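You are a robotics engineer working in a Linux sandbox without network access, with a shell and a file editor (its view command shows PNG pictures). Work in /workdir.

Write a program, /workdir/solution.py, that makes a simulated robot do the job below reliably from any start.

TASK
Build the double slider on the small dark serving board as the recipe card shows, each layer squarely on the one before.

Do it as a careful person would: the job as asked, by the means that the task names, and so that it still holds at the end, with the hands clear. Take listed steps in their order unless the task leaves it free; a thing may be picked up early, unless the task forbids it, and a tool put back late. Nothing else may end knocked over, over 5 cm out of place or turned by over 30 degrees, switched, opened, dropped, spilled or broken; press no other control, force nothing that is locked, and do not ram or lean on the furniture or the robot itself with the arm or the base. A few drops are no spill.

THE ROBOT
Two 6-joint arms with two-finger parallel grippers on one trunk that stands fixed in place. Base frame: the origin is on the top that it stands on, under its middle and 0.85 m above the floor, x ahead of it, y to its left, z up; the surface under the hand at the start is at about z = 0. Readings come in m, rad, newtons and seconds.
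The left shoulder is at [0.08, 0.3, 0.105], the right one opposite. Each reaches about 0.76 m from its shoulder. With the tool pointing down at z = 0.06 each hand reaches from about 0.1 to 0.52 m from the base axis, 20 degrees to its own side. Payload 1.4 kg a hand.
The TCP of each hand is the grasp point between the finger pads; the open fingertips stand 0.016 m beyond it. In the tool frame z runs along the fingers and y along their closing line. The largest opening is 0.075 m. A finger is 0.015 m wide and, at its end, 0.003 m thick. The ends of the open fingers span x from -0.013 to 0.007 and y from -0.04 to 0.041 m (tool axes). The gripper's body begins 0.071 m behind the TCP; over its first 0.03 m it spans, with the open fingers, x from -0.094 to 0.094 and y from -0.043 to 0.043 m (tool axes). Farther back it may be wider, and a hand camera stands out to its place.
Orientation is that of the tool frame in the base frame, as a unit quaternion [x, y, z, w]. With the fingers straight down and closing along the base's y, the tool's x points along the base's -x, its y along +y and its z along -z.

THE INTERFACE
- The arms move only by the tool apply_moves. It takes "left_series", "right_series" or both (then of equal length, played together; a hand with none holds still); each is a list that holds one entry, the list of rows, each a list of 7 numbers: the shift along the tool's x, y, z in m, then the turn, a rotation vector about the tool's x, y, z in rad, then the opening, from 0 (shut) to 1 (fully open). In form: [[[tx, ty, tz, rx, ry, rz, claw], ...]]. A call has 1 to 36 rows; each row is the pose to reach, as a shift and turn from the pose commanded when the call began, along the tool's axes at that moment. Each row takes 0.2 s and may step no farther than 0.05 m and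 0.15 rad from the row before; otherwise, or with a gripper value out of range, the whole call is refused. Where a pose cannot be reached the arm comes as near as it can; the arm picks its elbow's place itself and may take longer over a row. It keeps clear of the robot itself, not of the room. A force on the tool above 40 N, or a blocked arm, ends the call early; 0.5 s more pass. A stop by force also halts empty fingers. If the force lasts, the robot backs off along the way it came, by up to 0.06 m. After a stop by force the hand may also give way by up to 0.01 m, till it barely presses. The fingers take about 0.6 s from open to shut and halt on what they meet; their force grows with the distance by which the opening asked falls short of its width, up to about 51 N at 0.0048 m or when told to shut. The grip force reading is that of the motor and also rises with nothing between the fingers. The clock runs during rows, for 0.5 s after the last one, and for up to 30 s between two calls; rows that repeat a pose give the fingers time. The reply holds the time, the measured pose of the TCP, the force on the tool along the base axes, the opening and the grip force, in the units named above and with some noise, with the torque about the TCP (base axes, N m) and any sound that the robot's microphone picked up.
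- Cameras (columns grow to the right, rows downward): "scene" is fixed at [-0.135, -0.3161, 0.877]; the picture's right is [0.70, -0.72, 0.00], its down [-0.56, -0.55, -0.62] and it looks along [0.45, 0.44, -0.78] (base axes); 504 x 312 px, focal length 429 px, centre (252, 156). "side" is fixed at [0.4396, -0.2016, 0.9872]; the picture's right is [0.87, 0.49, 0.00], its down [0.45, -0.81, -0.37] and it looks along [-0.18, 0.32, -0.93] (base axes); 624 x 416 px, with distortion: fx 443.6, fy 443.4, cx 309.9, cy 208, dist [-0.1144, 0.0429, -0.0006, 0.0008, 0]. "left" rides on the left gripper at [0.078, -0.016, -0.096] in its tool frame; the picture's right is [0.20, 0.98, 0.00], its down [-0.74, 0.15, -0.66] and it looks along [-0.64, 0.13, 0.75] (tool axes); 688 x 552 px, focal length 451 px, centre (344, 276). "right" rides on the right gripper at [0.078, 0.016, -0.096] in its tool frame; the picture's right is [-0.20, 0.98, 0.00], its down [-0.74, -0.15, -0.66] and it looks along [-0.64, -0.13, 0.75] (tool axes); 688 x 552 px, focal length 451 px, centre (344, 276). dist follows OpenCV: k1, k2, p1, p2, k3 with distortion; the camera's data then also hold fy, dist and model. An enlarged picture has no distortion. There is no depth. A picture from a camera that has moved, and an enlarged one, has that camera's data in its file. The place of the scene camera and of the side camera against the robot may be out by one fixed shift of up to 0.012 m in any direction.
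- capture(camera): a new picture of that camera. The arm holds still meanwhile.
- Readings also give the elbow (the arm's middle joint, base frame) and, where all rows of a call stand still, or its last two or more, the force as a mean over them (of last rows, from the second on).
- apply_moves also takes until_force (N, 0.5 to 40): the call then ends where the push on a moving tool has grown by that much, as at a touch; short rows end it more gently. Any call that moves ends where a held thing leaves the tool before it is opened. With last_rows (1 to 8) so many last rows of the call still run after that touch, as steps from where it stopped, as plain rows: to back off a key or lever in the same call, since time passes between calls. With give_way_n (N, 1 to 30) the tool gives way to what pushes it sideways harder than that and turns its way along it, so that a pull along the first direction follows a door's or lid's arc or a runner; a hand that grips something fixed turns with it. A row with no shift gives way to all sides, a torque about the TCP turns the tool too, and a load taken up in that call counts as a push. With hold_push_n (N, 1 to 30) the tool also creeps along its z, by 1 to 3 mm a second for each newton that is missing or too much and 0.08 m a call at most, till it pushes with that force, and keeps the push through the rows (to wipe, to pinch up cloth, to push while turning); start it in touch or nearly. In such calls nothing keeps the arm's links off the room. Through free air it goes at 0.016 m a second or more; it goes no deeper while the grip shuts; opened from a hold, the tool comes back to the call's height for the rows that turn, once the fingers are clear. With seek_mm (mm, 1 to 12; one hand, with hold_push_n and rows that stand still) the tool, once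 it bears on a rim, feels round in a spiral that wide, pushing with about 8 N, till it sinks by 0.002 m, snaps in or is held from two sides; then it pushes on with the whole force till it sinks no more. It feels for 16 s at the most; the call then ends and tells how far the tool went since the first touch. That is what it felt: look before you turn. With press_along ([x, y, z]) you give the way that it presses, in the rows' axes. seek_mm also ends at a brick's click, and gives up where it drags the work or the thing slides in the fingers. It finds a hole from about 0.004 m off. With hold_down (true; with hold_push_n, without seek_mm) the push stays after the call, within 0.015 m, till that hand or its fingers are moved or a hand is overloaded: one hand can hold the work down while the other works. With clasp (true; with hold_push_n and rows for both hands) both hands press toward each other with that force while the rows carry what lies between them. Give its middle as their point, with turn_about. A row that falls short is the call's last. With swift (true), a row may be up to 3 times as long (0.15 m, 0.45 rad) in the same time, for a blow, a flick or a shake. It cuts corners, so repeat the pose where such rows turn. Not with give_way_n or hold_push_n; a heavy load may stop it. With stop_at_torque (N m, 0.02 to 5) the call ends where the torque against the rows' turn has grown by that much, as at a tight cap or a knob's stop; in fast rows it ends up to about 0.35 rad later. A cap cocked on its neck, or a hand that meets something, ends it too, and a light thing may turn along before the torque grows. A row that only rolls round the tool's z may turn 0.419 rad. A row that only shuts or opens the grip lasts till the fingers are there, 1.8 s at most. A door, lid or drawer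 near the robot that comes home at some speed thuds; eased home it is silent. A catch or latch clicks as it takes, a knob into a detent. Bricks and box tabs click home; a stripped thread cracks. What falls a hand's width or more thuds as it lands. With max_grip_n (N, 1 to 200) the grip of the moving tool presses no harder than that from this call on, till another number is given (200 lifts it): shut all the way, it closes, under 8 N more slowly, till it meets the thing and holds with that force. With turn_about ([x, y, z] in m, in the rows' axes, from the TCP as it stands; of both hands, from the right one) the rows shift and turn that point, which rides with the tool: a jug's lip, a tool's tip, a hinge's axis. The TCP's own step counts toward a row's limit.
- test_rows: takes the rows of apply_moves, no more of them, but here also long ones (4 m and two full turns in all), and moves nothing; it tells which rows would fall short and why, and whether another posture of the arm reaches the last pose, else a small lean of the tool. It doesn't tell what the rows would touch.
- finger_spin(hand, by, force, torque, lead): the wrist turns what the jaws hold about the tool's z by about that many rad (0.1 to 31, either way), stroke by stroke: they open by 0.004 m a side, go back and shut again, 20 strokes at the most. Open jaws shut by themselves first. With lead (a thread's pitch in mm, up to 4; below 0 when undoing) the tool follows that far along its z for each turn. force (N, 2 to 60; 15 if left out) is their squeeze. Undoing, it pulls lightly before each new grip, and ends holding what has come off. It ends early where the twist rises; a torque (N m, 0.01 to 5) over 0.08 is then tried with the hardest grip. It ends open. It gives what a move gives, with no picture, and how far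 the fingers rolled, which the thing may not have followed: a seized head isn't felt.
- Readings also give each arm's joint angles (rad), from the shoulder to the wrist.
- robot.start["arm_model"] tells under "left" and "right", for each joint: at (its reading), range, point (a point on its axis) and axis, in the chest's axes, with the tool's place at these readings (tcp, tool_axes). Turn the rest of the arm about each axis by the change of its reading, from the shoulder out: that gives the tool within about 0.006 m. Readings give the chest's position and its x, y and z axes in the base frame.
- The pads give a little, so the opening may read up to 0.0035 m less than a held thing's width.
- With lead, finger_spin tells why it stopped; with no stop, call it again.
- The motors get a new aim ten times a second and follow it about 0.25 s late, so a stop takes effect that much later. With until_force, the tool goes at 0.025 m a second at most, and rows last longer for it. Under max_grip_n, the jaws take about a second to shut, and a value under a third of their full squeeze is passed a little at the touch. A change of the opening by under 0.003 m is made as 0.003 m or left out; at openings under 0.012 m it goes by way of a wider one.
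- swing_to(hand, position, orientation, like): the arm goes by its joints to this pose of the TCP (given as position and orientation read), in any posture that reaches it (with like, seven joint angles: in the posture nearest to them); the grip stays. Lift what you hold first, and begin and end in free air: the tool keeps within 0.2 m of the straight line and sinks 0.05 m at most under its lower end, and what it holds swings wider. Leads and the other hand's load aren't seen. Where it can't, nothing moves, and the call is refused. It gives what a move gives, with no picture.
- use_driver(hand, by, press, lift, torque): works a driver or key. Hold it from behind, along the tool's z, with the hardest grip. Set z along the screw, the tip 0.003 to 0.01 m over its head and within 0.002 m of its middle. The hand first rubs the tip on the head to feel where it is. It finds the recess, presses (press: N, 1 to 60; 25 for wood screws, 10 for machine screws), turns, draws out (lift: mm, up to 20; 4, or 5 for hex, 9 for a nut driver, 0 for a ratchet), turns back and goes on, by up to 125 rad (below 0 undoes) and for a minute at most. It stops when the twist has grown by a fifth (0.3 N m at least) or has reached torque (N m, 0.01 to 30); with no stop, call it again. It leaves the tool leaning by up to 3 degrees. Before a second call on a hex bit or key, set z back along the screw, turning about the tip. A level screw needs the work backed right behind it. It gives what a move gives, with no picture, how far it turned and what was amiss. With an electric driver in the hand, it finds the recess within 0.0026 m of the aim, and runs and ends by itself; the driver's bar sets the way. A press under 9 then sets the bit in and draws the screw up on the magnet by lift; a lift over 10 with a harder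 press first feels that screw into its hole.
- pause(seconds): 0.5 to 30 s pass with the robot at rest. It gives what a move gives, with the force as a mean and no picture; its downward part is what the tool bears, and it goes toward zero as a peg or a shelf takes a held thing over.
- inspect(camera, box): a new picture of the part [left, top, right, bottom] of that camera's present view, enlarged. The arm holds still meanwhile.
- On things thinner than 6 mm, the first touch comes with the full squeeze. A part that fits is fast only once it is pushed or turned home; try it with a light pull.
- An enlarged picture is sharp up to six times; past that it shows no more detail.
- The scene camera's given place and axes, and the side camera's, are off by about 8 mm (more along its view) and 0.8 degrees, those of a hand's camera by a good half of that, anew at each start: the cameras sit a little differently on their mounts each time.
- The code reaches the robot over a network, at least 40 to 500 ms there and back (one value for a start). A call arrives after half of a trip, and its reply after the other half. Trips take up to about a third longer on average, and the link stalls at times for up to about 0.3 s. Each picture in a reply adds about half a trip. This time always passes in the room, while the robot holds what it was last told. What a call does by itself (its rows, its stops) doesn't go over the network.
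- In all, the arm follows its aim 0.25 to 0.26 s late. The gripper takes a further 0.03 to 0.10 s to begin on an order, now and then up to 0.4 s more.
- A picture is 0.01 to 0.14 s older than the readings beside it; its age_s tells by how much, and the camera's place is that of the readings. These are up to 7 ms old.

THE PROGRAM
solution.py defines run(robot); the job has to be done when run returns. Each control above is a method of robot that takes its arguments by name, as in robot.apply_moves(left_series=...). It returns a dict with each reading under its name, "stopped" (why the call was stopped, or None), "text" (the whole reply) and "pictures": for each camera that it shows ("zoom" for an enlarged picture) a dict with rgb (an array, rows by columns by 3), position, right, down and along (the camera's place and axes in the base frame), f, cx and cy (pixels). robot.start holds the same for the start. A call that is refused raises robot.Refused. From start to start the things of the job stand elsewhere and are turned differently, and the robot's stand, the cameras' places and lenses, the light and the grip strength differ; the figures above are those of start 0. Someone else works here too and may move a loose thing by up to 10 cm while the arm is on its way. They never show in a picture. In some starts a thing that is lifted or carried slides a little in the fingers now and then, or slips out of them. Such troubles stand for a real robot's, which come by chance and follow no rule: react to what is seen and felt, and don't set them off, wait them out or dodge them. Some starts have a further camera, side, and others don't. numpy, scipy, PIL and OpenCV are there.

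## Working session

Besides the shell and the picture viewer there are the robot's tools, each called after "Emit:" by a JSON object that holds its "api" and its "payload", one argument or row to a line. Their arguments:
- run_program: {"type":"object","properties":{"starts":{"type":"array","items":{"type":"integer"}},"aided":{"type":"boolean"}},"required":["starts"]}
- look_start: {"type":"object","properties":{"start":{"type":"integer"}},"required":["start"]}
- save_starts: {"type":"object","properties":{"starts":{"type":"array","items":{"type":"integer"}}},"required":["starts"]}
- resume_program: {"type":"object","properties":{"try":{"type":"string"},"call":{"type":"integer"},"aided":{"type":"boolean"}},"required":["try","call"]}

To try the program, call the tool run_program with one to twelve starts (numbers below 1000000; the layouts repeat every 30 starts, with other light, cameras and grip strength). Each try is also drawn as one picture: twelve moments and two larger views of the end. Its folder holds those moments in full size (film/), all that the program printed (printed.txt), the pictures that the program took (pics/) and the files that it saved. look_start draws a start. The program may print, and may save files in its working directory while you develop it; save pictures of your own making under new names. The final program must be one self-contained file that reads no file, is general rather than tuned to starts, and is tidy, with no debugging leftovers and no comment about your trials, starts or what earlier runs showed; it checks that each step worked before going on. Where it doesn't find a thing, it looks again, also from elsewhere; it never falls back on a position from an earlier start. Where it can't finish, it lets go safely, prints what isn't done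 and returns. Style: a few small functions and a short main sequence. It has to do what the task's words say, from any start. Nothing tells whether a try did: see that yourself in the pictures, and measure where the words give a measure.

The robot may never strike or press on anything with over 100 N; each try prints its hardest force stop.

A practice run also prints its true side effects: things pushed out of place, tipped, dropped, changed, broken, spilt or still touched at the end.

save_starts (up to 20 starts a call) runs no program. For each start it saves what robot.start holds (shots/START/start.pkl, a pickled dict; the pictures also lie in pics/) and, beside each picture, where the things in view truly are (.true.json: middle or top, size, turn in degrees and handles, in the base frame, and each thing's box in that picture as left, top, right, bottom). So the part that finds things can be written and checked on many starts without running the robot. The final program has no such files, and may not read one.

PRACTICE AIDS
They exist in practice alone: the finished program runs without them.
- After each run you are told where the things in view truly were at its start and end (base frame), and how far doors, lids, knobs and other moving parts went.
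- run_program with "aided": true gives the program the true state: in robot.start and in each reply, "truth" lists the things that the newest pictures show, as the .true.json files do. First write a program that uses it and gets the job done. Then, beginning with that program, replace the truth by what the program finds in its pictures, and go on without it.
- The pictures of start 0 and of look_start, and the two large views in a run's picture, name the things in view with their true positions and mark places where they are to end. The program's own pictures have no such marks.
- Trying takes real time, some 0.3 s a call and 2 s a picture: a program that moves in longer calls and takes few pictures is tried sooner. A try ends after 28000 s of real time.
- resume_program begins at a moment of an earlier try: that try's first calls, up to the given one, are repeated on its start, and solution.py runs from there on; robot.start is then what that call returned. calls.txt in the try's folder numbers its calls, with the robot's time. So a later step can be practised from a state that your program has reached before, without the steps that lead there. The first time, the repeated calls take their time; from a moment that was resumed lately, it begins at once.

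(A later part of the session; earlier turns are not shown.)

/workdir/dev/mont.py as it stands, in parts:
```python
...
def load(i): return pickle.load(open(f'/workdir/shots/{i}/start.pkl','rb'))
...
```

View /workdir/dev/m1.png

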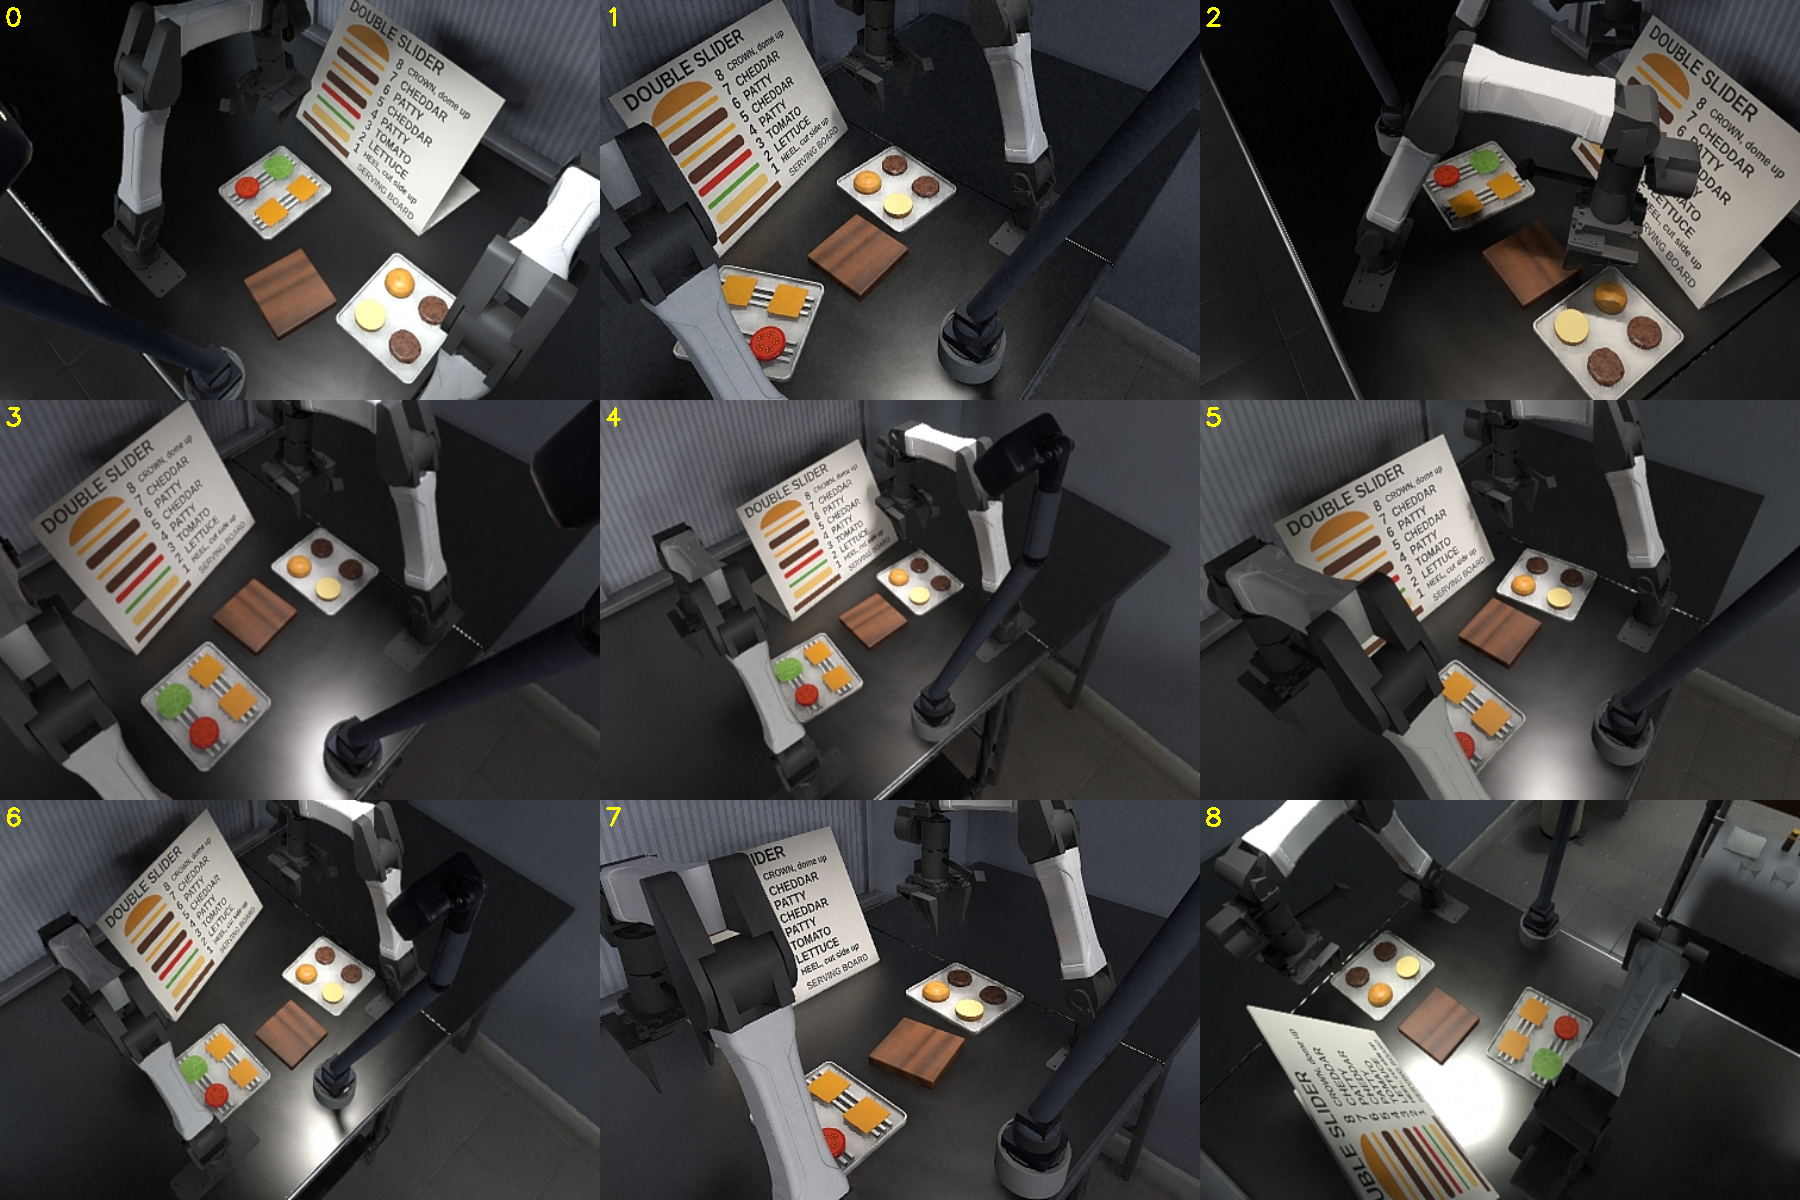

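View /workdir/dev/m2.png

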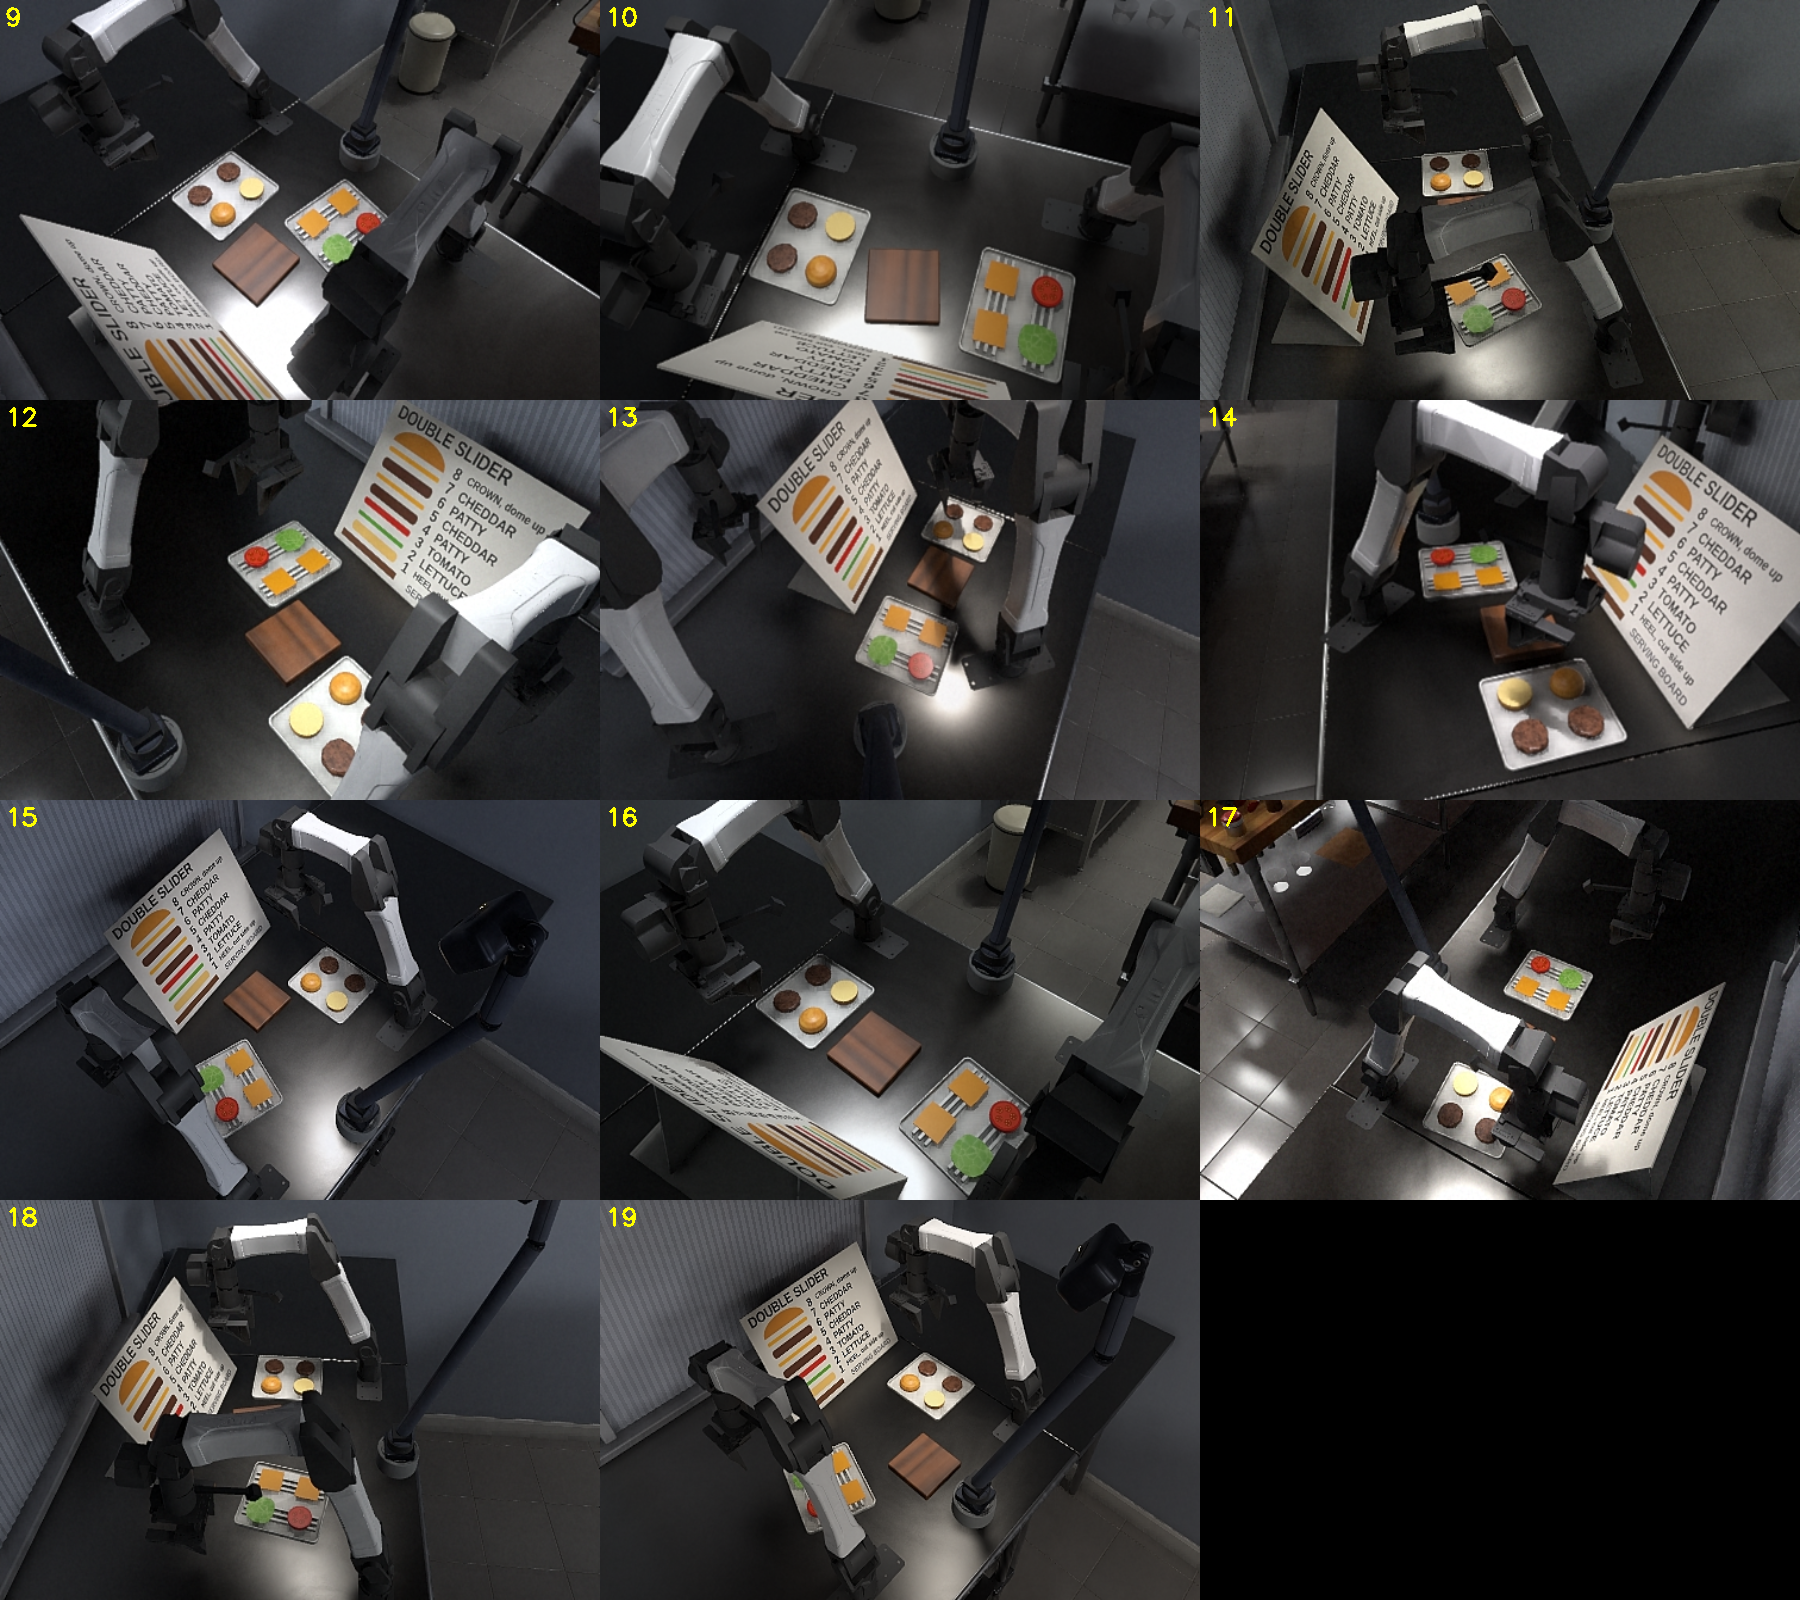

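```bash
cd /workdir; cat > dev/stats.py <<'E'
import json,glob,pickle,numpy as np
def truth(i):
    T=[]
    for f in glob.glob(f'/workdir/shots/{i}/pics/*.true.json'):
        for t in json.load(open(f))['things']:
            if not any(u['name']==t['name'] and u['centre']==t['centre'] for u in T): T.append(t)
    return T
if __name__=='__main__':
  for i in range(20):
    T=truth(i); s=pickle.load(open(f'shots/{i}/start.pkl','rb'))
    d={t['name']:t for t in T}
    print(i,len(T),list(s['pictures']),*[f"{n.split()[0]} {d[n]['centre'][:2]} {d[n]['yaw']}" for n in ['serving board','garnish tray','bun tray','recipe card']], s['left_position'],s['right_position'])
  for i in range(0,20,2):
    T=truth(i)
    for t in sorted(T,key=lambda t:t['name']):
        if 'corners' in t:
            c=np.array(t['corners']); print(i,t['name'],t['centre'],t['top_z'],np.round(np.linalg.norm(c[0]-c[2]),4),np.round(np.linalg.norm(c[1]-c[3]),4), end=' | ')
    print([t['size'] for t in T if 'size' in t])
E
python3 dev/stats.py
```

```text
0 12 ['scene', 'right', 'left', 'side'] serving [0.204, 0.026] -15.0 garnish [0.351, 0.215] -94.0 bun [0.318, -0.152] -90.0 recipe [0.606, 0.115] -99.0 [0.3948, 0.2934, 0.1213] [0.3982, -0.2946, 0.125]
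1 12 ['scene', 'right', 'left', 'side'] serving [0.253, -0.02] -90.0 garnish [0.299, 0.18] -63.0 bun [0.314, -0.199] -96.0 recipe [0.578, -0.05] -79.0 [0.3979, 0.2944, 0.1177] [0.3976, -0.2936, 0.1257]
2 12 ['scene', 'right', 'left', 'side'] serving [0.334, -0.26] -45.0 garnish [0.193, -0.096] -48.0 bun [0.478, -0.361] -42.0 recipe [0.58, -0.063] -53.0 [0.3875, 0.2205, 0.127] [0.3979, -0.2944, 0.1247]
3 12 ['scene', 'right', 'left', 'side'] serving [0.333, -0.062] -174.0 garnish [0.257, 0.125] -87.0 bun [0.316, -0.259] -88.0 recipe [0.582, -0.012] -75.0 [0.3974, 0.2941, 0.1272] [0.3977, -0.2942, 0.125]
4 12 ['scene', 'right', 'left', 'side'] serving [0.303, -0.07] -90.0 garnish [0.271, 0.14] -94.0 bun [0.331, -0.258] -92.0 recipe [0.572, -0.108] -82.0 [0.3981, 0.2943, 0.1168] [0.3976, -0.2948, 0.1252]
5 12 ['scene', 'right', 'left', 'side'] serving [0.303, -0.07] -90.0 garnish [0.257, 0.136] -98.0 bun [0.293, -0.254] -84.0 recipe [0.559, -0.052] -95.0 [0.3971, 0.2941, 0.1175] [0.3989, -0.2953, 0.125]
6 12 ['scene', 'right', 'left', 'side'] serving [0.164, -0.015] -177.0 garnish [0.211, 0.174] -90.0 bun [0.223, -0.203] -84.0 recipe [0.548, 0.002] -72.0 [0.3985, 0.2943, 0.1221] [0.398, -0.2949, 0.1247]
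7 12 ['scene', 'right', 'left', 'side'] serving [0.274, -0.064] 104.0 garnish [0.274, 0.144] -88.0 bun [0.322, -0.263] -92.0 recipe [0.653, -0.033] -90.0 [0.3974, 0.2937, 0.1181] [0.3983, -0.2943, 0.1243]
8 12 ['scene', 'right', 'left', 'side'] serving [0.338, -0.054] -3.0 garnish [0.236, 0.146] -87.0 bun [0.311, -0.248] -93.0 recipe [0.574, 0.014] -104.0 [0.3975, 0.2937, 0.1088] [0.3974, -0.2939, 0.1254]
9 12 ['scene', 'right', 'left', 'side'] serving [0.377, 0.026] 3.0 garnish [0.188, 0.095] -97.0 bun [0.307, -0.152] -88.0 recipe [0.604, 0.055] -91.0 [0.3972, 0.2936, 0.1073] [0.3977, -0.294, 0.1244]
10 12 ['scene', 'right', 'left', 'side'] serving [0.287, -0.019] 16.0 garnish [0.268, 0.186] -92.0 bun [0.26, -0.206] -91.0 recipe [0.496, -0.018] -86.0 [0.3974, 0.2935, 0.1268] [0.3985, -0.2943, 0.1246]
11 12 ['scene', 'right', 'left', 'side'] serving [0.317, -0.085] 88.0 garnish [0.3, 0.156] -71.0 bun [0.315, -0.259] -93.0 recipe [0.62, -0.006] -103.0 [0.3977, 0.2946, 0.1173] [0.3971, -0.294, 0.1251]
12 12 ['scene', 'right', 'left', 'side'] serving [0.303, 0.03] -90.0 garnish [0.413, 0.199] -90.0 bun [0.272, -0.144] -88.0 recipe [0.642, -0.015] -92.0 [0.3977, 0.2937, 0.1174] [0.3979, -0.2943, 0.124]
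13 12 ['scene', 'right', 'left', 'side'] serving [0.299, -0.224] -45.0 garnish [0.157, -0.098] -38.0 bun [0.433, -0.336] -44.0 recipe [0.482, -0.041] -37.0 [0.3874, 0.2196, 0.1191] [0.3974, -0.2948, 0.1258]
14 12 ['scene', 'right', 'left', 'side'] serving [0.334, -0.189] -45.0 garnish [0.14, -0.089] -47.0 bun [0.461, -0.319] -42.0 recipe [0.562, -0.023] -41.0 [0.3974, 0.2942, 0.1089] [0.3979, -0.2941, 0.1245]
15 12 ['scene', 'right', 'left', 'side'] serving [0.39, -0.076] -1.0 garnish [0.271, 0.13] -107.0 bun [0.271, -0.25] -91.0 recipe [0.606, -0.069] -82.0 [0.398, 0.2938, 0.1095] [0.3976, -0.2937, 0.1308]
16 12 ['scene', 'right', 'left', 'side'] serving [0.303, -0.07] -90.0 garnish [0.303, 0.146] -96.0 bun [0.282, -0.25] -90.0 recipe [0.57, -0.072] -81.0 [0.3964, 0.2938, 0.118] [0.3975, -0.2937, 0.1254]
17 12 ['scene', 'right', 'left', 'side'] serving [0.295, -0.063] -95.0 garnish [0.275, 0.148] -91.0 bun [0.278, -0.245] -85.0 recipe [0.603, -0.106] -93.0 [0.3978, 0.2944, 0.1253] [0.3954, -0.2947, 0.1295]
18 12 ['scene', 'right', 'left', 'side'] serving [0.347, -0.068] 12.0 garnish [0.261, 0.135] -100.0 bun [0.288, -0.259] -89.0 recipe [0.567, -0.091] -99.0 [0.394, 0.2943, 0.1197] [0.3981, -0.2946, 0.1246]
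19 12 ['scene', 'right', 'left', 'side'] serving [0.154, -0.004] -90.0 garnish [0.286, 0.195] -110.0 bun [0.315, -0.213] -89.0 recipe [0.584, -0.064] -85.0 [0.3969, 0.2941, 0.1172] [0.3981, -0.2942, 0.125]
0 cheddar slice [0.303, 0.178, 0.013] 0.013 0.0744 0.0751 | 0 cheddar slice [0.393, 0.172, 0.013] 0.013 0.0757 0.075 | 0 lettuce leaf [0.398, 0.252, 0.013] 0.014 0.0695 0.0687 | 0 slider crown [0.363, -0.113, 0.015] 0.03 0.0581 0.0563 | 0 slider heel [0.273, -0.113, 0.012] 0.02 0.0573 0.0573 | 0 slider patty [0.274, -0.193, 0.011] 0.017 0.0568 0.0581 | 0 slider patty [0.365, -0.189, 0.01] 0.017 0.0547 0.0553 | 0 tomato slice [0.308, 0.258, 0.017] 0.021 0.0534 0.0532 | [[0.13, 0.13, 0.02], [0.17, 0.19, 0.012], [0.17, 0.19, 0.012], [0.42, 0.193, 0.265]]
2 cheddar slice [0.187, -0.156, 0.013] 0.013 0.0751 0.0751 | 2 cheddar slice [0.254, -0.095, 0.013] 0.013 0.075 0.075 | 2 lettuce leaf [0.2, -0.036, 0.013] 0.014 0.0681 0.069 | 2 slider crown [0.479, -0.301, 0.015] 0.03 0.0572 0.0572 | 2 slider heel [0.418, -0.369, 0.012] 0.02 0.0572 0.0574 | 2 slider patty [0.479, -0.421, 0.011] 0.017 0.0566 0.0576 | 2 slider patty [0.537, -0.351, 0.01] 0.017 0.0547 0.0551 | 2 tomato slice [0.133, -0.096, 0.017] 0.021 0.0536 0.0536 | [[0.13, 0.13, 0.02], [0.17, 0.19, 0.012], [0.42, 0.193, 0.265], [0.17, 0.19, 0.012]]
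4 cheddar slice [0.223, 0.104, 0.013] 0.013 0.0752 0.0752 | 4 cheddar slice [0.313, 0.097, 0.013] 0.013 0.0757 0.0757 | 4 lettuce leaf [0.319, 0.177, 0.013] 0.014 0.0689 0.068 | 4 slider crown [0.377, -0.221, 0.015] 0.03 0.0575 0.0577 | 4 slider heel [0.287, -0.218, 0.012] 0.02 0.0577 0.0568 | 4 slider patty [0.286, -0.298, 0.011] 0.017 0.0569 0.0579 | 4 slider patty [0.377, -0.297, 0.01] 0.017 0.0551 0.0551 | 4 tomato slice [0.229, 0.184, 0.017] 0.021 0.0533 0.0537 | [[0.13, 0.13, 0.02], [0.17, 0.19, 0.012], [0.17, 0.19, 0.012], [0.42, 0.193, 0.265]]
6 cheddar slice [0.166, 0.134, 0.013] 0.013 0.0757 0.075 | 6 cheddar slice [0.256, 0.135, 0.013] 0.013 0.0752 0.0759 | 6 lettuce leaf [0.255, 0.215, 0.013] 0.014 0.0686 0.0693 | 6 slider crown [0.264, -0.16, 0.015] 0.03 0.0572 0.0563 | 6 slider heel [0.174, -0.169, 0.012] 0.02 0.0572 0.0564 | 6 slider patty [0.183, -0.249, 0.011] 0.017 0.0565 0.0587 | 6 slider patty [0.274, -0.235, 0.01] 0.017 0.0547 0.055 | 6 tomato slice [0.165, 0.214, 0.017] 0.021 0.0536 0.0528 | [[0.13, 0.13, 0.02], [0.17, 0.19, 0.012], [0.17, 0.19, 0.012], [0.42, 0.193, 0.265]]
8 cheddar slice [0.193, 0.104, 0.013] 0.013 0.0743 0.0757 | 8 cheddar slice [0.283, 0.109, 0.013] 0.013 0.0754 0.0762 | 8 lettuce leaf [0.279, 0.188, 0.013] 0.014 0.0694 0.0688 | 8 slider crown [0.358, -0.212, 0.015] 0.03 0.057 0.057 | 8 slider heel [0.268, -0.206, 0.012] 0.02 0.056 0.0563 | 8 slider patty [0.264, -0.286, 0.011] 0.017 0.0566 0.0577 | 8 slider patty [0.356, -0.288, 0.01] 0.017 0.0549 0.0548 | 8 tomato slice [0.189, 0.184, 0.017] 0.021 0.0539 0.0539 | [[0.13, 0.13, 0.02], [0.17, 0.19, 0.012], [0.17, 0.19, 0.012], [0.42, 0.193, 0.265]]
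10 cheddar slice [0.222, 0.147, 0.013] 0.013 0.075 0.0757 | 10 cheddar slice [0.312, 0.144, 0.013] 0.013 0.0757 0.0743 | 10 lettuce leaf [0.314, 0.224, 0.013] 0.014 0.0686 0.0686 | 10 slider crown [0.307, -0.168, 0.015] 0.03 0.0573 0.0565 | 10 slider heel [0.216, -0.166, 0.012] 0.02 0.0575 0.0568 | 10 slider patty [0.215, -0.246, 0.011] 0.017 0.0564 0.0579 | 10 slider patty [0.307, -0.244, 0.01] 0.017 0.0539 0.0551 | 10 tomato slice [0.224, 0.227, 0.017] 0.021 0.0528 0.0528 | [[0.13, 0.13, 0.02], [0.17, 0.19, 0.012], [0.17, 0.19, 0.012], [0.42, 0.193, 0.265]]
12 cheddar slice [0.368, 0.16, 0.013] 0.013 0.075 0.075 | 12 cheddar slice [0.458, 0.159, 0.013] 0.013 0.0758 0.0758 | 12 lettuce leaf [0.458, 0.239, 0.013] 0.014 0.0693 0.07 | 12 slider crown [0.316, -0.103, 0.015] 0.03 0.0567 0.0567 | 12 slider heel [0.225, -0.106, 0.012] 0.02 0.0567 0.0571 | 12 slider patty [0.23, -0.187, 0.011] 0.017 0.0568 0.0586 | 12 slider patty [0.321, -0.179, 0.01] 0.017 0.0545 0.0551 | 12 tomato slice [0.368, 0.24, 0.017] 0.021 0.0532 0.0532 | [[0.13, 0.13, 0.02], [0.17, 0.19, 0.012], [0.17, 0.19, 0.012], [0.42, 0.193, 0.265]]
14 cheddar slice [0.135, -0.149, 0.013] 0.013 0.0751 0.0751 | 14 cheddar slice [0.201, -0.087, 0.013] 0.013 0.0751 0.0761 | 14 lettuce leaf [0.146, -0.029, 0.013] 0.014 0.0691 0.069 | 14 slider crown [0.463, -0.259, 0.015] 0.03 0.0578 0.0566 | 14 slider heel [0.402, -0.326, 0.012] 0.02 0.0566 0.0566 | 14 slider patty [0.462, -0.379, 0.011] 0.017 0.0572 0.0576 | 14 slider patty [0.52, -0.308, 0.01] 0.017 0.0547 0.0551 | 14 tomato slice [0.08, -0.09, 0.017] 0.021 0.0534 0.0534 | [[0.13, 0.13, 0.02], [0.17, 0.19, 0.012], [0.42, 0.193, 0.265], [0.17, 0.19, 0.012]]
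16 cheddar slice [0.254, 0.111, 0.013] 0.013 0.0754 0.0754 | 16 cheddar slice [0.343, 0.101, 0.013] 0.013 0.075 0.075 | 16 lettuce leaf [0.352, 0.18, 0.013] 0.014 0.0689 0.0684 | 16 slider crown [0.327, -0.212, 0.015] 0.03 0.0581 0.0573 | 16 slider heel [0.237, -0.211, 0.012] 0.02 0.0563 0.0575 | 16 slider patty [0.237, -0.291, 0.011] 0.017 0.0573 0.0575 | 16 slider patty [0.329, -0.288, 0.01] 0.017 0.0547 0.0544 | 16 tomato slice [0.262, 0.19, 0.017] 0.021 0.0529 0.0539 | [[0.13, 0.13, 0.02], [0.17, 0.19, 0.012], [0.17, 0.19, 0.012], [0.42, 0.193, 0.265]]
18 cheddar slice [0.21, 0.104, 0.013] 0.013 0.0749 0.0755 | 18 cheddar slice [0.298, 0.088, 0.013] 0.013 0.0754 0.0754 | 18 lettuce leaf [0.312, 0.167, 0.013] 0.014 0.0688 0.0685 | 18 slider crown [0.333, -0.22, 0.015] 0.03 0.0581 0.0573 | 18 slider heel [0.243, -0.22, 0.012] 0.02 0.0571 0.0573 | 18 slider patty [0.245, -0.3, 0.011] 0.017 0.0564 0.0575 | 18 slider patty [0.336, -0.296, 0.01] 0.017 0.0551 0.0546 | 18 tomato slice [0.224, 0.183, 0.017] 0.021 0.0538 0.0535 | [[0.13, 0.13, 0.02], [0.17, 0.19, 0.012], [0.17, 0.19, 0.012], [0.42, 0.193, 0.265]]
```

View /workdir/shots/0/pics/000_left.png

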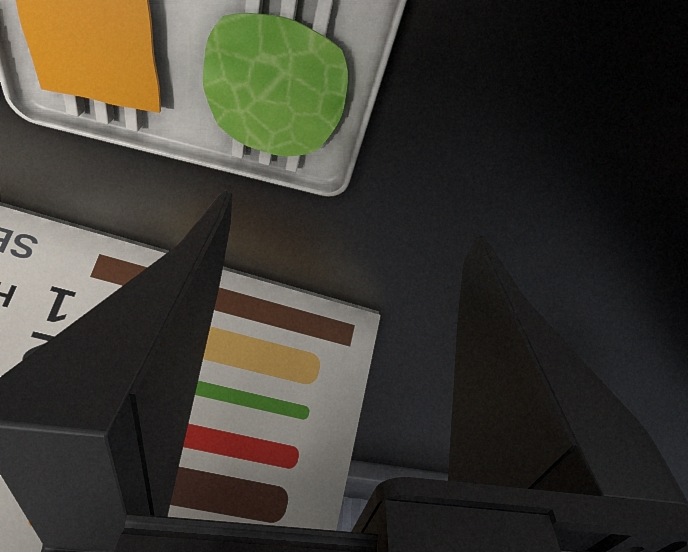

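```bash
cd /workdir; cat > dev/base.py <<'E'
import numpy as np, pickle, os, time
from scipy.spatial.transform import Rotation as Rot
LOG=[]
def down(yaw, pitch=0.0):
    return Rot.from_euler('z',yaw).as_matrix()@Rot.from_euler('y',pitch).as_matrix()@np.diag([-1.,1,-1])
class Bot:
    def __init__(s,robot):
        s.r=robot; s.last=robot.start; s.claw={'left':1.,'right':1.}; s.n=0
        LOG.append(('start',{},robot.start))
    def call(s,name,**k):
        rep=getattr(s.r,name)(**k); s.n+=1
        LOG.append((name,k,rep))
        if 'left_position' in rep: s.last=rep
        return rep
    def pose(s,h):
        return np.array(s.last[h+'_position']),Rot.from_quat(s.last[h+'_orientation']).as_matrix()
    def move(s,h,p=None,R=None,claw=None,step=0.03,hold=1,**k):
        p0,R0=s.pose(h)
        d=np.zeros(3) if p is None else R0.T@(np.array(p)-p0)
        w=np.zeros(3) if R is None else Rot.from_matrix(R0.T@R).as_rotvec()
        if claw is not None: s.claw[h]=claw
        n=int(max(1,np.ceil(np.linalg.norm(d)/step),np.ceil(np.linalg.norm(w)/0.12)))
        rows=[[*(d*min(1,(i+1)/n)),*(w*min(1,(i+1)/n)),s.claw[h]] for i in range(n+hold)]
        rep=s.call('apply_moves',**{h+'_series':[[[float(x) for x in r] for r in rows]]},**k)
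        p1,R1=s.pose(h)
        print(s.n,h,'t',rep['time_s'],'p',p1,'err',None if p is None else np.round((p1-p)*1e3,1),'rerr',None if R is None else np.round(np.degrees(Rot.from_matrix(R1@R.T).as_rotvec()),1),'F',rep[h+'_wrist_force'],'w',rep[h+'_grip_width'],rep[h+'_gripper_force'],rep['stopped'],list(rep.get('pictures',{})))
        return rep
    def things(s,name):
        return [t for t in s.r.start['truth'] if t['name']==name]
def dump():
    pickle.dump(LOG,open('log.pkl','wb'))
E
cat > dev/e1.py <<'E'
def run(robot):
    print(os.getcwd(), os.listdir('.'), os.path.exists('/workdir/dev'), [a for a in dir(robot) if not a.startswith('_')])
    b=Bot(robot)
    try:
        print(type(robot.start['truth']), str(robot.start['truth'])[:300])
        ch=sorted(b.things('cheddar slice'),key=lambda t:t['centre'][0])[0]
        c=np.array(ch['centre']); R=down(np.radians(-4))
        rep=b.move('left',c+[0,0,0.12],R); print(rep['text'])
        b.move('left',c+[0,0,0.12],R)
        b.move('left',c+[0,0,0.12],R)
        rep=b.call('capture',camera='left'); print(rep['text'])
        b.move('left',c+[0,0,0.07],R)
        b.call('capture',camera='left')
        b.move('left',c+[0,0,0.04],R)
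        b.move('left',c+[0,0,0.04],R)
        b.call('capture',camera='left')
        rep=b.call('test_rows',left_series=[[[0,0.4,0,0,0,0,1]]]); print(rep['text'], list(rep))
        rep=b.call('inspect',camera='scene',box=[185,110,285,190]); print(rep['text'])
        he=b.things('slider heel')[0]; c=np.array(he['centre']); R=down(0)
        b.move('right',c+[0,0,0.12],R)
        b.move('right',c+[0,0,0.12],R)
        b.call('capture',camera='right')
        b.move('right',c+[0,0,0.05],R)
        b.move('right',c+[0,0,0.05],R)
        b.call('capture',camera='right')
    finally: dump()
E
cat dev/base.py dev/e1.py > solution.py
```

```text
(no output)
```

Emit:
{"api": "run_program", "payload": {
  "starts": [0],
  "aided": true
}}

```text
start 0: the program ran to its end; ended at 14 s after 17 calls; force stops 0; side effects: none; picture: runs/002_start0/film.png
truly, at the start (base frame, m): slider heel middle [0.273, -0.113, 0.012]; lettuce leaf middle [0.398, 0.252, 0.013], its own corners [[0.375, 0.279, 0.013], [0.372, 0.229, 0.013], [0.42, 0.226, 0.013], [0.423, 0.275, 0.013]], 100% lying open; tomato slice middle [0.308, 0.258, 0.017]; slider patty middle [0.274, -0.193, 0.011]; slider patty middle [0.365, -0.189, 0.01]; cheddar slice middle [0.303, 0.178, 0.013], its own corners [[0.278, 0.206, 0.013], [0.275, 0.154, 0.013], [0.328, 0.15, 0.013], [0.331, 0.203, 0.013]], 100% lying open; cheddar slice middle [0.393, 0.172, 0.013], its own corners [[0.366, 0.199, 0.013], [0.367, 0.146, 0.013], [0.42, 0.146, 0.013], [0.42, 0.199, 0.013]], 100% lying open; slider crown middle [0.363, -0.113, 0.015]; serving board middle [0.204, 0.026, 0.01], turned -15.0 degrees; garnish tray middle [0.351, 0.215, 0.006], turned -94.0 degrees; bun tray middle [0.318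, -0.152, 0.006], turned -90.0 degrees; recipe card middle [0.606, 0.115, 0.133], turned -99.0 degrees
truly, at the end (base frame, m): slider heel middle [0.273, -0.113, 0.012]; lettuce leaf middle [0.398, 0.252, 0.013], its own corners [[0.375, 0.279, 0.013], [0.372, 0.229, 0.013], [0.42, 0.226, 0.013], [0.423, 0.275, 0.013]], 100% lying open; tomato slice middle [0.308, 0.258, 0.017]; slider patty middle [0.274, -0.193, 0.011]; slider patty middle [0.365, -0.189, 0.01]; cheddar slice middle [0.303, 0.178, 0.013], its own corners [[0.278, 0.206, 0.013], [0.275, 0.154, 0.013], [0.328, 0.15, 0.013], [0.331, 0.203, 0.013]], 100% lying open; cheddar slice middle [0.393, 0.172, 0.013], its own corners [[0.366, 0.199, 0.013], [0.367, 0.146, 0.013], [0.42, 0.146, 0.013], [0.42, 0.199, 0.013]], 100% lying open; slider crown middle [0.363, -0.113, 0.015]; serving board middle [0.204, 0.026, 0.01], turned -15.0 degrees; garnish tray middle [0.351, 0.215, 0.006], turned -94.0 degrees; bun tray middle [0.318, -0.152, 0.006], turned -90.0 degrees; recipe card middle [0.606, 0.115, 0.133], turned -99.0 degrees
 ['Refused', 'start']
<class 'list'> [{'name': 'slider heel', 'centre': [0.273, -0.113, 0.012], 'corners': [[0.301, -0.119, 0.015], [0.279, -0.085, 0.015], [0.245, -0.107, 0.015], [0.267, -0.141, 0.015]], 'top_z': 0.02}, {'name': 'lettuce leaf', 'centre': [0.398, 0.252, 0.013], 'corners': [[0.42, 0.226, 0.013], [0.423, 0.275, 0.013], [
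1 left t 1.8 p [0.3041 0.1773 0.1306] err [ 1.1 -0.7 -2.4] rerr [-0.3  1.3 -0.8] F [7.5, -2.5, 2.1] w 0.075 0.0 None []
time_s: 1.8
left_position: [0.3041, 0.1773, 0.1306]
left_orientation: [0.042, 0.999, -0.003, -0.011]
left_wrist_force: [7.5, -2.5, 2.1]
left_wrist_torque: [0.0, 0.04, -0.06]
left_grip_width: 0.075
left_gripper_force: 0.0
left_joint angles: [0.407, 0.176, 0.0, 1.614, 1.368, 1.557, 0.323]
left_elbow: [0.1208, 0.2738, 0.365]
right_position: [0.3982, -0.2943, 0.125]
right_orientation: [0.002, 1.0, 0.006, -0.005]
right_wrist_force: [0.9, 0.2, -0.3]
right_wrist_torque: [-0.02, 0.01, -0.02]
right_grip_width: 0.075
right_gripper_force: 0.0
right_joint angles: [0.009, 0.443, 0.0, 1.283, 1.426, 1.559, 0.012]
right_elbow: [0.193, -0.2989, 0.3442]
left joints allow a turn about the tool's z of: [2.443, -1.745]
chest position: [-0.0, 0.0001, 0.105]
chest axes: [[1.0, 0.0, 0.0], [0.0, 1.0, 0.0], [0.0, 0.0, 1.0]]
2 left t 2.8 p [0.302  0.179  0.1335] err [-1.   1.   0.5] rerr [-0.1  0.1  0.2] F [6.8, -0.7, 2.4] w 0.075 0.2 None []
3 left t 3.8 p [0.3021 0.1789 0.1335] err [-0.9  0.9  0.5] rerr [0.  0.  0.3] F [4.9, -1.0, 2.0] w 0.075 0.1 None []
taken
5 left t 5.2 p [0.3029 0.1794 0.0883] err [-0.1  1.4  5.3] rerr [ 0.2 -0.8  0.2] F [3.3, 0.3, 3.0] w 0.075 0.1 None []
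7 left t 6.5 p [0.3059 0.1778 0.055 ] err [ 2.9 -0.2  2. ] rerr [-0.  -1.3  0.2] F [1.5, 0.9, 2.8] w 0.075 0.0 None []
8 left t 7.5 p [0.3065 0.1773 0.0512] err [ 3.5 -0.7 -1.8] rerr [ 0.2 -0.6  0.1] F [-1.5, 1.0, 1.8] w 0.075 0.1 None []
every row is in reach ['stopped', 'text', 'every row is in reach', 'truth', 'pictures']
3.90 times; it has an f, cx and cy of its own
12 right t 10.3 p [ 0.2736 -0.1122  0.1303] err [ 0.6  0.8 -1.7] rerr [0.  1.3 0.9] F [6.1, 3.7, 2.0] w 0.075 0.0 None []
13 right t 11.3 p [ 0.2731 -0.1141  0.1326] err [ 0.1 -1.1  0.6] rerr [-0.2  0.2 -0.6] F [5.4, 3.9, 2.3] w 0.075 0.1 None []
15 right t 12.8 p [ 0.2738 -0.111   0.0692] err [0.8 2.  7.2] rerr [ 0.9 -1.6 -0.3] F [1.5, -1.2, 3.8] w 0.075 0.0 None []
16 right t 13.8 p [ 0.2744 -0.1112  0.0618] err [ 1.4  1.8 -0.2] rerr [ 0.2 -0.7 -0.3] F [-0.8, -0.3, 1.8] w 0.075 0.0 None []
```

```bash
cd /workdir; ls -R runs/002_start0 | head -50; head -3 runs/002_start0/printed.txt | cut -c1-300; cat runs/002_start0/calls.txt | cut -c1-200; cat > dev/u.py <<'E'
import cv2,numpy as np,glob,pickle
def montage(ims,out,cols=3,size=None):
    ims=[cv2.imread(i) if isinstance(i,str) else i for i in ims]
    size=size or (ims[0].shape[1],ims[0].shape[0])
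    ims=[cv2.resize(i,size,interpolation=cv2.INTER_AREA) for i in ims]
    while len(ims)%cols: ims.append(ims[0]*0)
    cv2.imwrite(out,np.vstack([np.hstack(ims[i:i+cols]) for i in range(0,len(ims),cols)]))
E
cd dev; python3 -c "
from u import *
f=sorted(glob.glob('../runs/002_start0/pics/*.png')); print(f)
montage([x for x in f if '000_' not in x],'m.png',3,(620,497))"
```

```text
runs/002_start0:
calls.txt
film
film.png
log.pkl
pics
printed.txt
solution.py

runs/002_start0/film:
00_0s.png
01_0s.png
02_5s.png
03_5s.png
04_5s.png
05_5s.png
06_10s.png
07_10s.png
08_10s.png
09_10s.png
10_14s.png
11_14s.png

runs/002_start0/pics:
000_left.json
000_left.png
000_right.json
000_right.png
000_scene.json
000_scene.png
000_side.json
000_side.png
004_left.json
004_left.png
007_left.json
007_left.png
010_left.json
010_left.png
012_zoom.json
012_zoom.png
016_right.json
016_right.png
019_right.json
019_right.png
/workdir/runs/002_start0 ['.link', 'solution.py', 'printed.txt', 'pics'] True ['Refused', 'start']
<class 'list'> [{'name': 'slider heel', 'centre': [0.273, -0.113, 0.012], 'corners': [[0.301, -0.119, 0.015], [0.279, -0.085, 0.015], [0.245, -0.107, 0.015], [0.267, -0.141, 0.015]], 'top_z': 0.02}, {'name': 'lettuce leaf', 'centre': [0.398, 0.252, 0.013], 'corners': [[0.42, 0.226, 0.013], [0.423, 0
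1 left t 1.8 p [0.3041 0.1773 0.1306] err [ 1.1 -0.7 -2.4] rerr [-0.3  1.3 -0.8] F [7.5, -2.5, 2.1] w 0.075 0.0 None []
1 1.8 s apply_moves
2 2.8 s apply_moves
3 3.8 s apply_moves
4 3.9 s capture
5 5.2 s apply_moves
6 5.3 s capture
7 6.5 s apply_moves
8 7.5 s apply_moves
9 7.6 s capture
10 7.8 s test_rows
11 7.8 s inspect
12 10.3 s apply_moves
13 11.3 s apply_moves
14 11.4 s capture
15 12.8 s apply_moves
16 13.8 s apply_moves
17 13.9 s capture
['../runs/002_start0/pics/000_left.png', '../runs/002_start0/pics/000_right.png', '../runs/002_start0/pics/000_scene.png', '../runs/002_start0/pics/000_side.png', '../runs/002_start0/pics/004_left.png', '../runs/002_start0/pics/007_left.png', '../runs/002_start0/pics/010_left.png', '../runs/002_start0/pics/012_zoom.png', '../runs/002_start0/pics/016_right.png', '../runs/002_start0/pics/019_right.png']
```

View /workdir/dev/m.png

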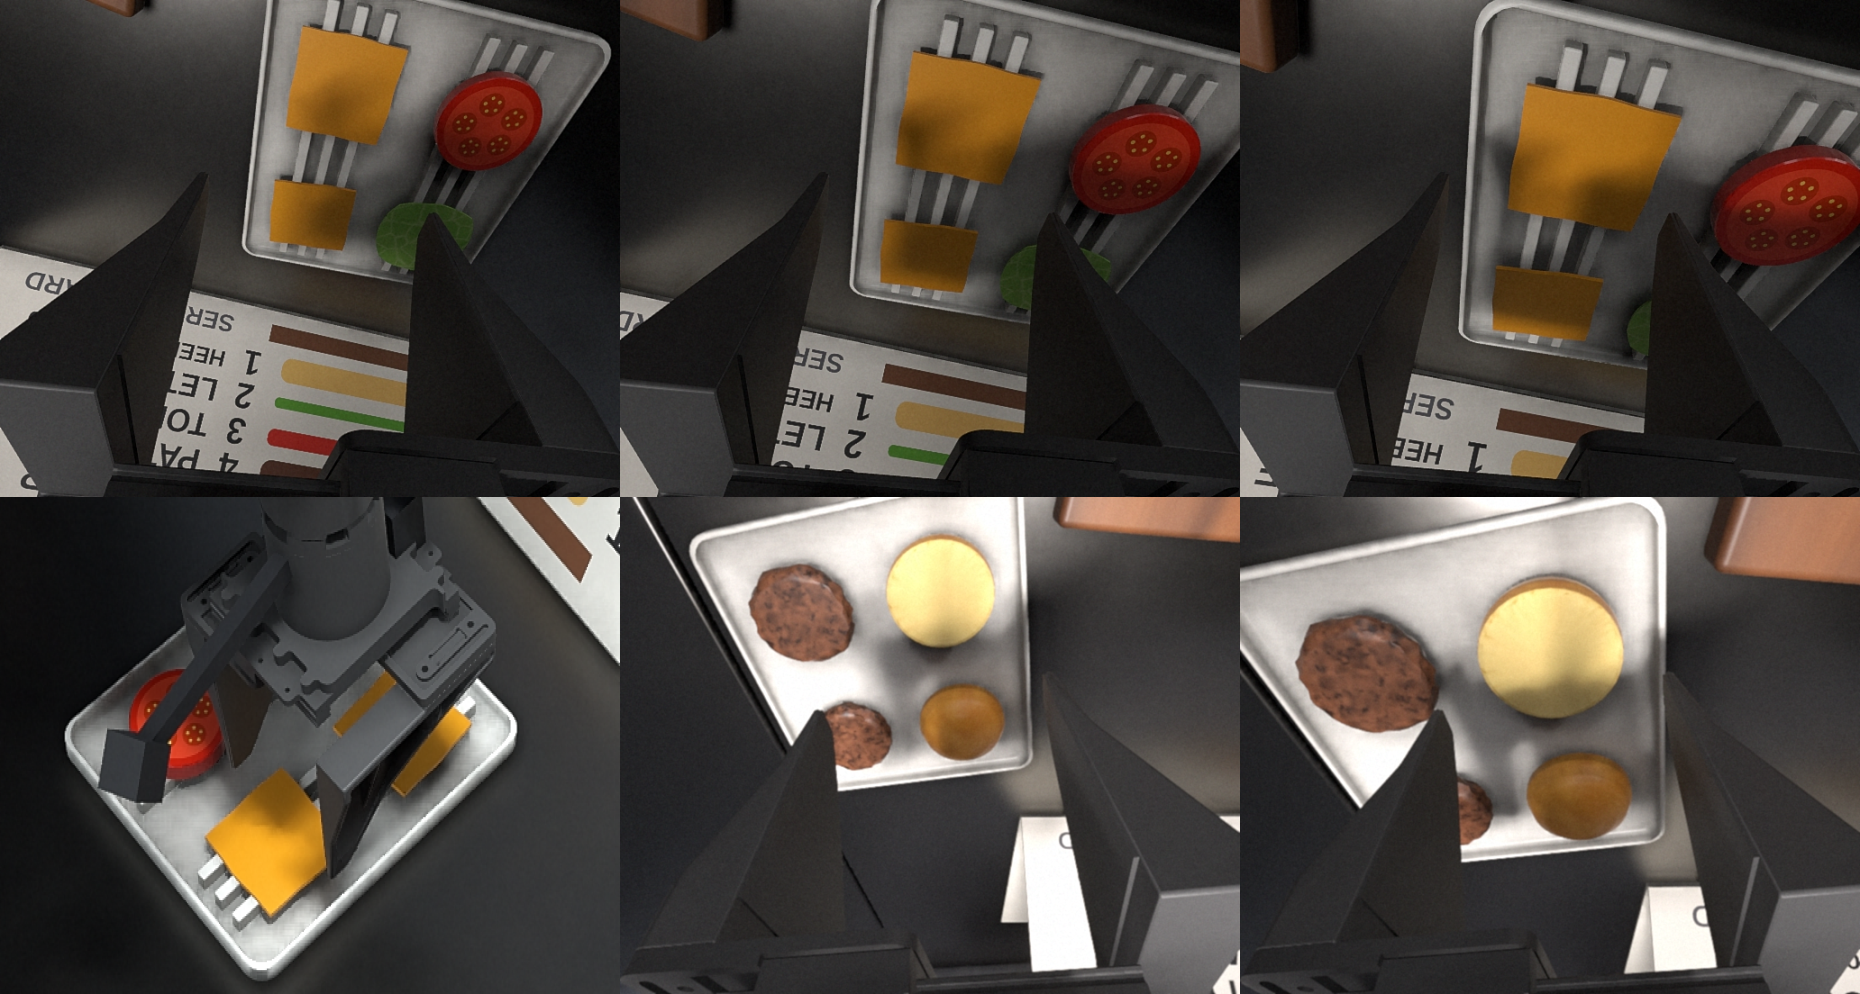

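```bash
cd /workdir/dev; cat >> u.py <<'E'
def cam(p):
    R=np.array([p['right'],p['down'],p['along']]).T
    return np.array(p['position'],float),R
def proj(p,X,pose=None):
    c,R=pose or cam(p); x=(np.asarray(X,float)-c)@R
    return np.stack([p['f']*x[...,0]/x[...,2]+p['cx'],p['f']*x[...,1]/x[...,2]+p['cy']],-1)
def bgr(p): return np.ascontiguousarray(p['rgb'][:,:,::-1]).astype(np.uint8)
def loadlog(d): return pickle.load(open(f'/workdir/runs/{d}/log.pkl','rb'))
def boxpts(t,z):
    a=np.radians(t['yaw']); R=np.array([[np.cos(a),-np.sin(a)],[np.sin(a),np.cos(a)]])
    return np.array([[*(np.array(t['centre'][:2])+R@(np.array(t['size'][:2])/2*s)),z] for s in [(1,1),(1,-1),(-1,-1),(-1,1)]])
E
python3 - <<'E'
from u import *
from scipy.spatial.transform import Rotation as Rot
L=loadlog('002_start0'); T=L[0][2]['truth']; ims=[]
for n,k,r in L[1:]:
    for c,p in r['pictures'].items():
        im=bgr(p)
        if c in('left','right'):
            print(list(r)[:8])
        for t in T:
            if 'corners' in t:
                X=np.array(t['corners']); X[:,2]=t['top_z'] if 'crown' not in t['name'] else .011
            elif 'card' not in t['name']: X=boxpts(t,t['foot_top_z'][1])
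            cv2.polylines(im,[proj(p,X).astype(np.int32)],True,(255,255,0),1)
        ims.append(im)
    if n=='apply_moves': last=r
    if n=='capture':
        h=k['camera']; p=r['pictures'][h]; c,R=cam(p); Rt=Rot.from_quat(last[h+'_orientation']).as_matrix(); print(Rt.T@(c-last[h+'_position']), np.round(Rt.T@R,4).T.tolist(),p['age_s'])
montage(ims,'m.png',3,(620,497))
E
```

```text
['stopped', 'text', 'taken', 'truth', 'pictures']
[ 0.07834646 -0.01584653 -0.0969    ] [[0.2035, 0.9791, 0.0009], [-0.7385, 0.1541, -0.6564], [-0.6428, 0.1329, 0.7544]] 0.027
['stopped', 'text', 'taken', 'truth', 'pictures']
[ 0.07765195 -0.01612092 -0.09635886] [[0.2034, 0.9791, 0.0023], [-0.7357, 0.1544, -0.6595], [-0.6461, 0.1324, 0.7517]] 0.016
['stopped', 'text', 'taken', 'truth', 'pictures']
[ 0.07861684 -0.0160301  -0.09665049] [[0.2045, 0.9789, 0.0019], [-0.7374, 0.1554, -0.6573], [-0.6437, 0.133, 0.7537]] 0.039
['stopped', 'text', 'taken', 'truth', 'pictures']
[ 0.07875306  0.01633133 -0.09585376] [[-0.2027, 0.9793, -0.0008], [-0.737, -0.1531, -0.6584], [-0.6449, -0.1329, 0.7527]] 0.05
['stopped', 'text', 'taken', 'truth', 'pictures']
[ 0.07844863  0.01620912 -0.09618267] [[-0.202, 0.9794, -0.0003], [-0.738, -0.1524, -0.6574], [-0.6439, -0.1325, 0.7535]] 0.048
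```

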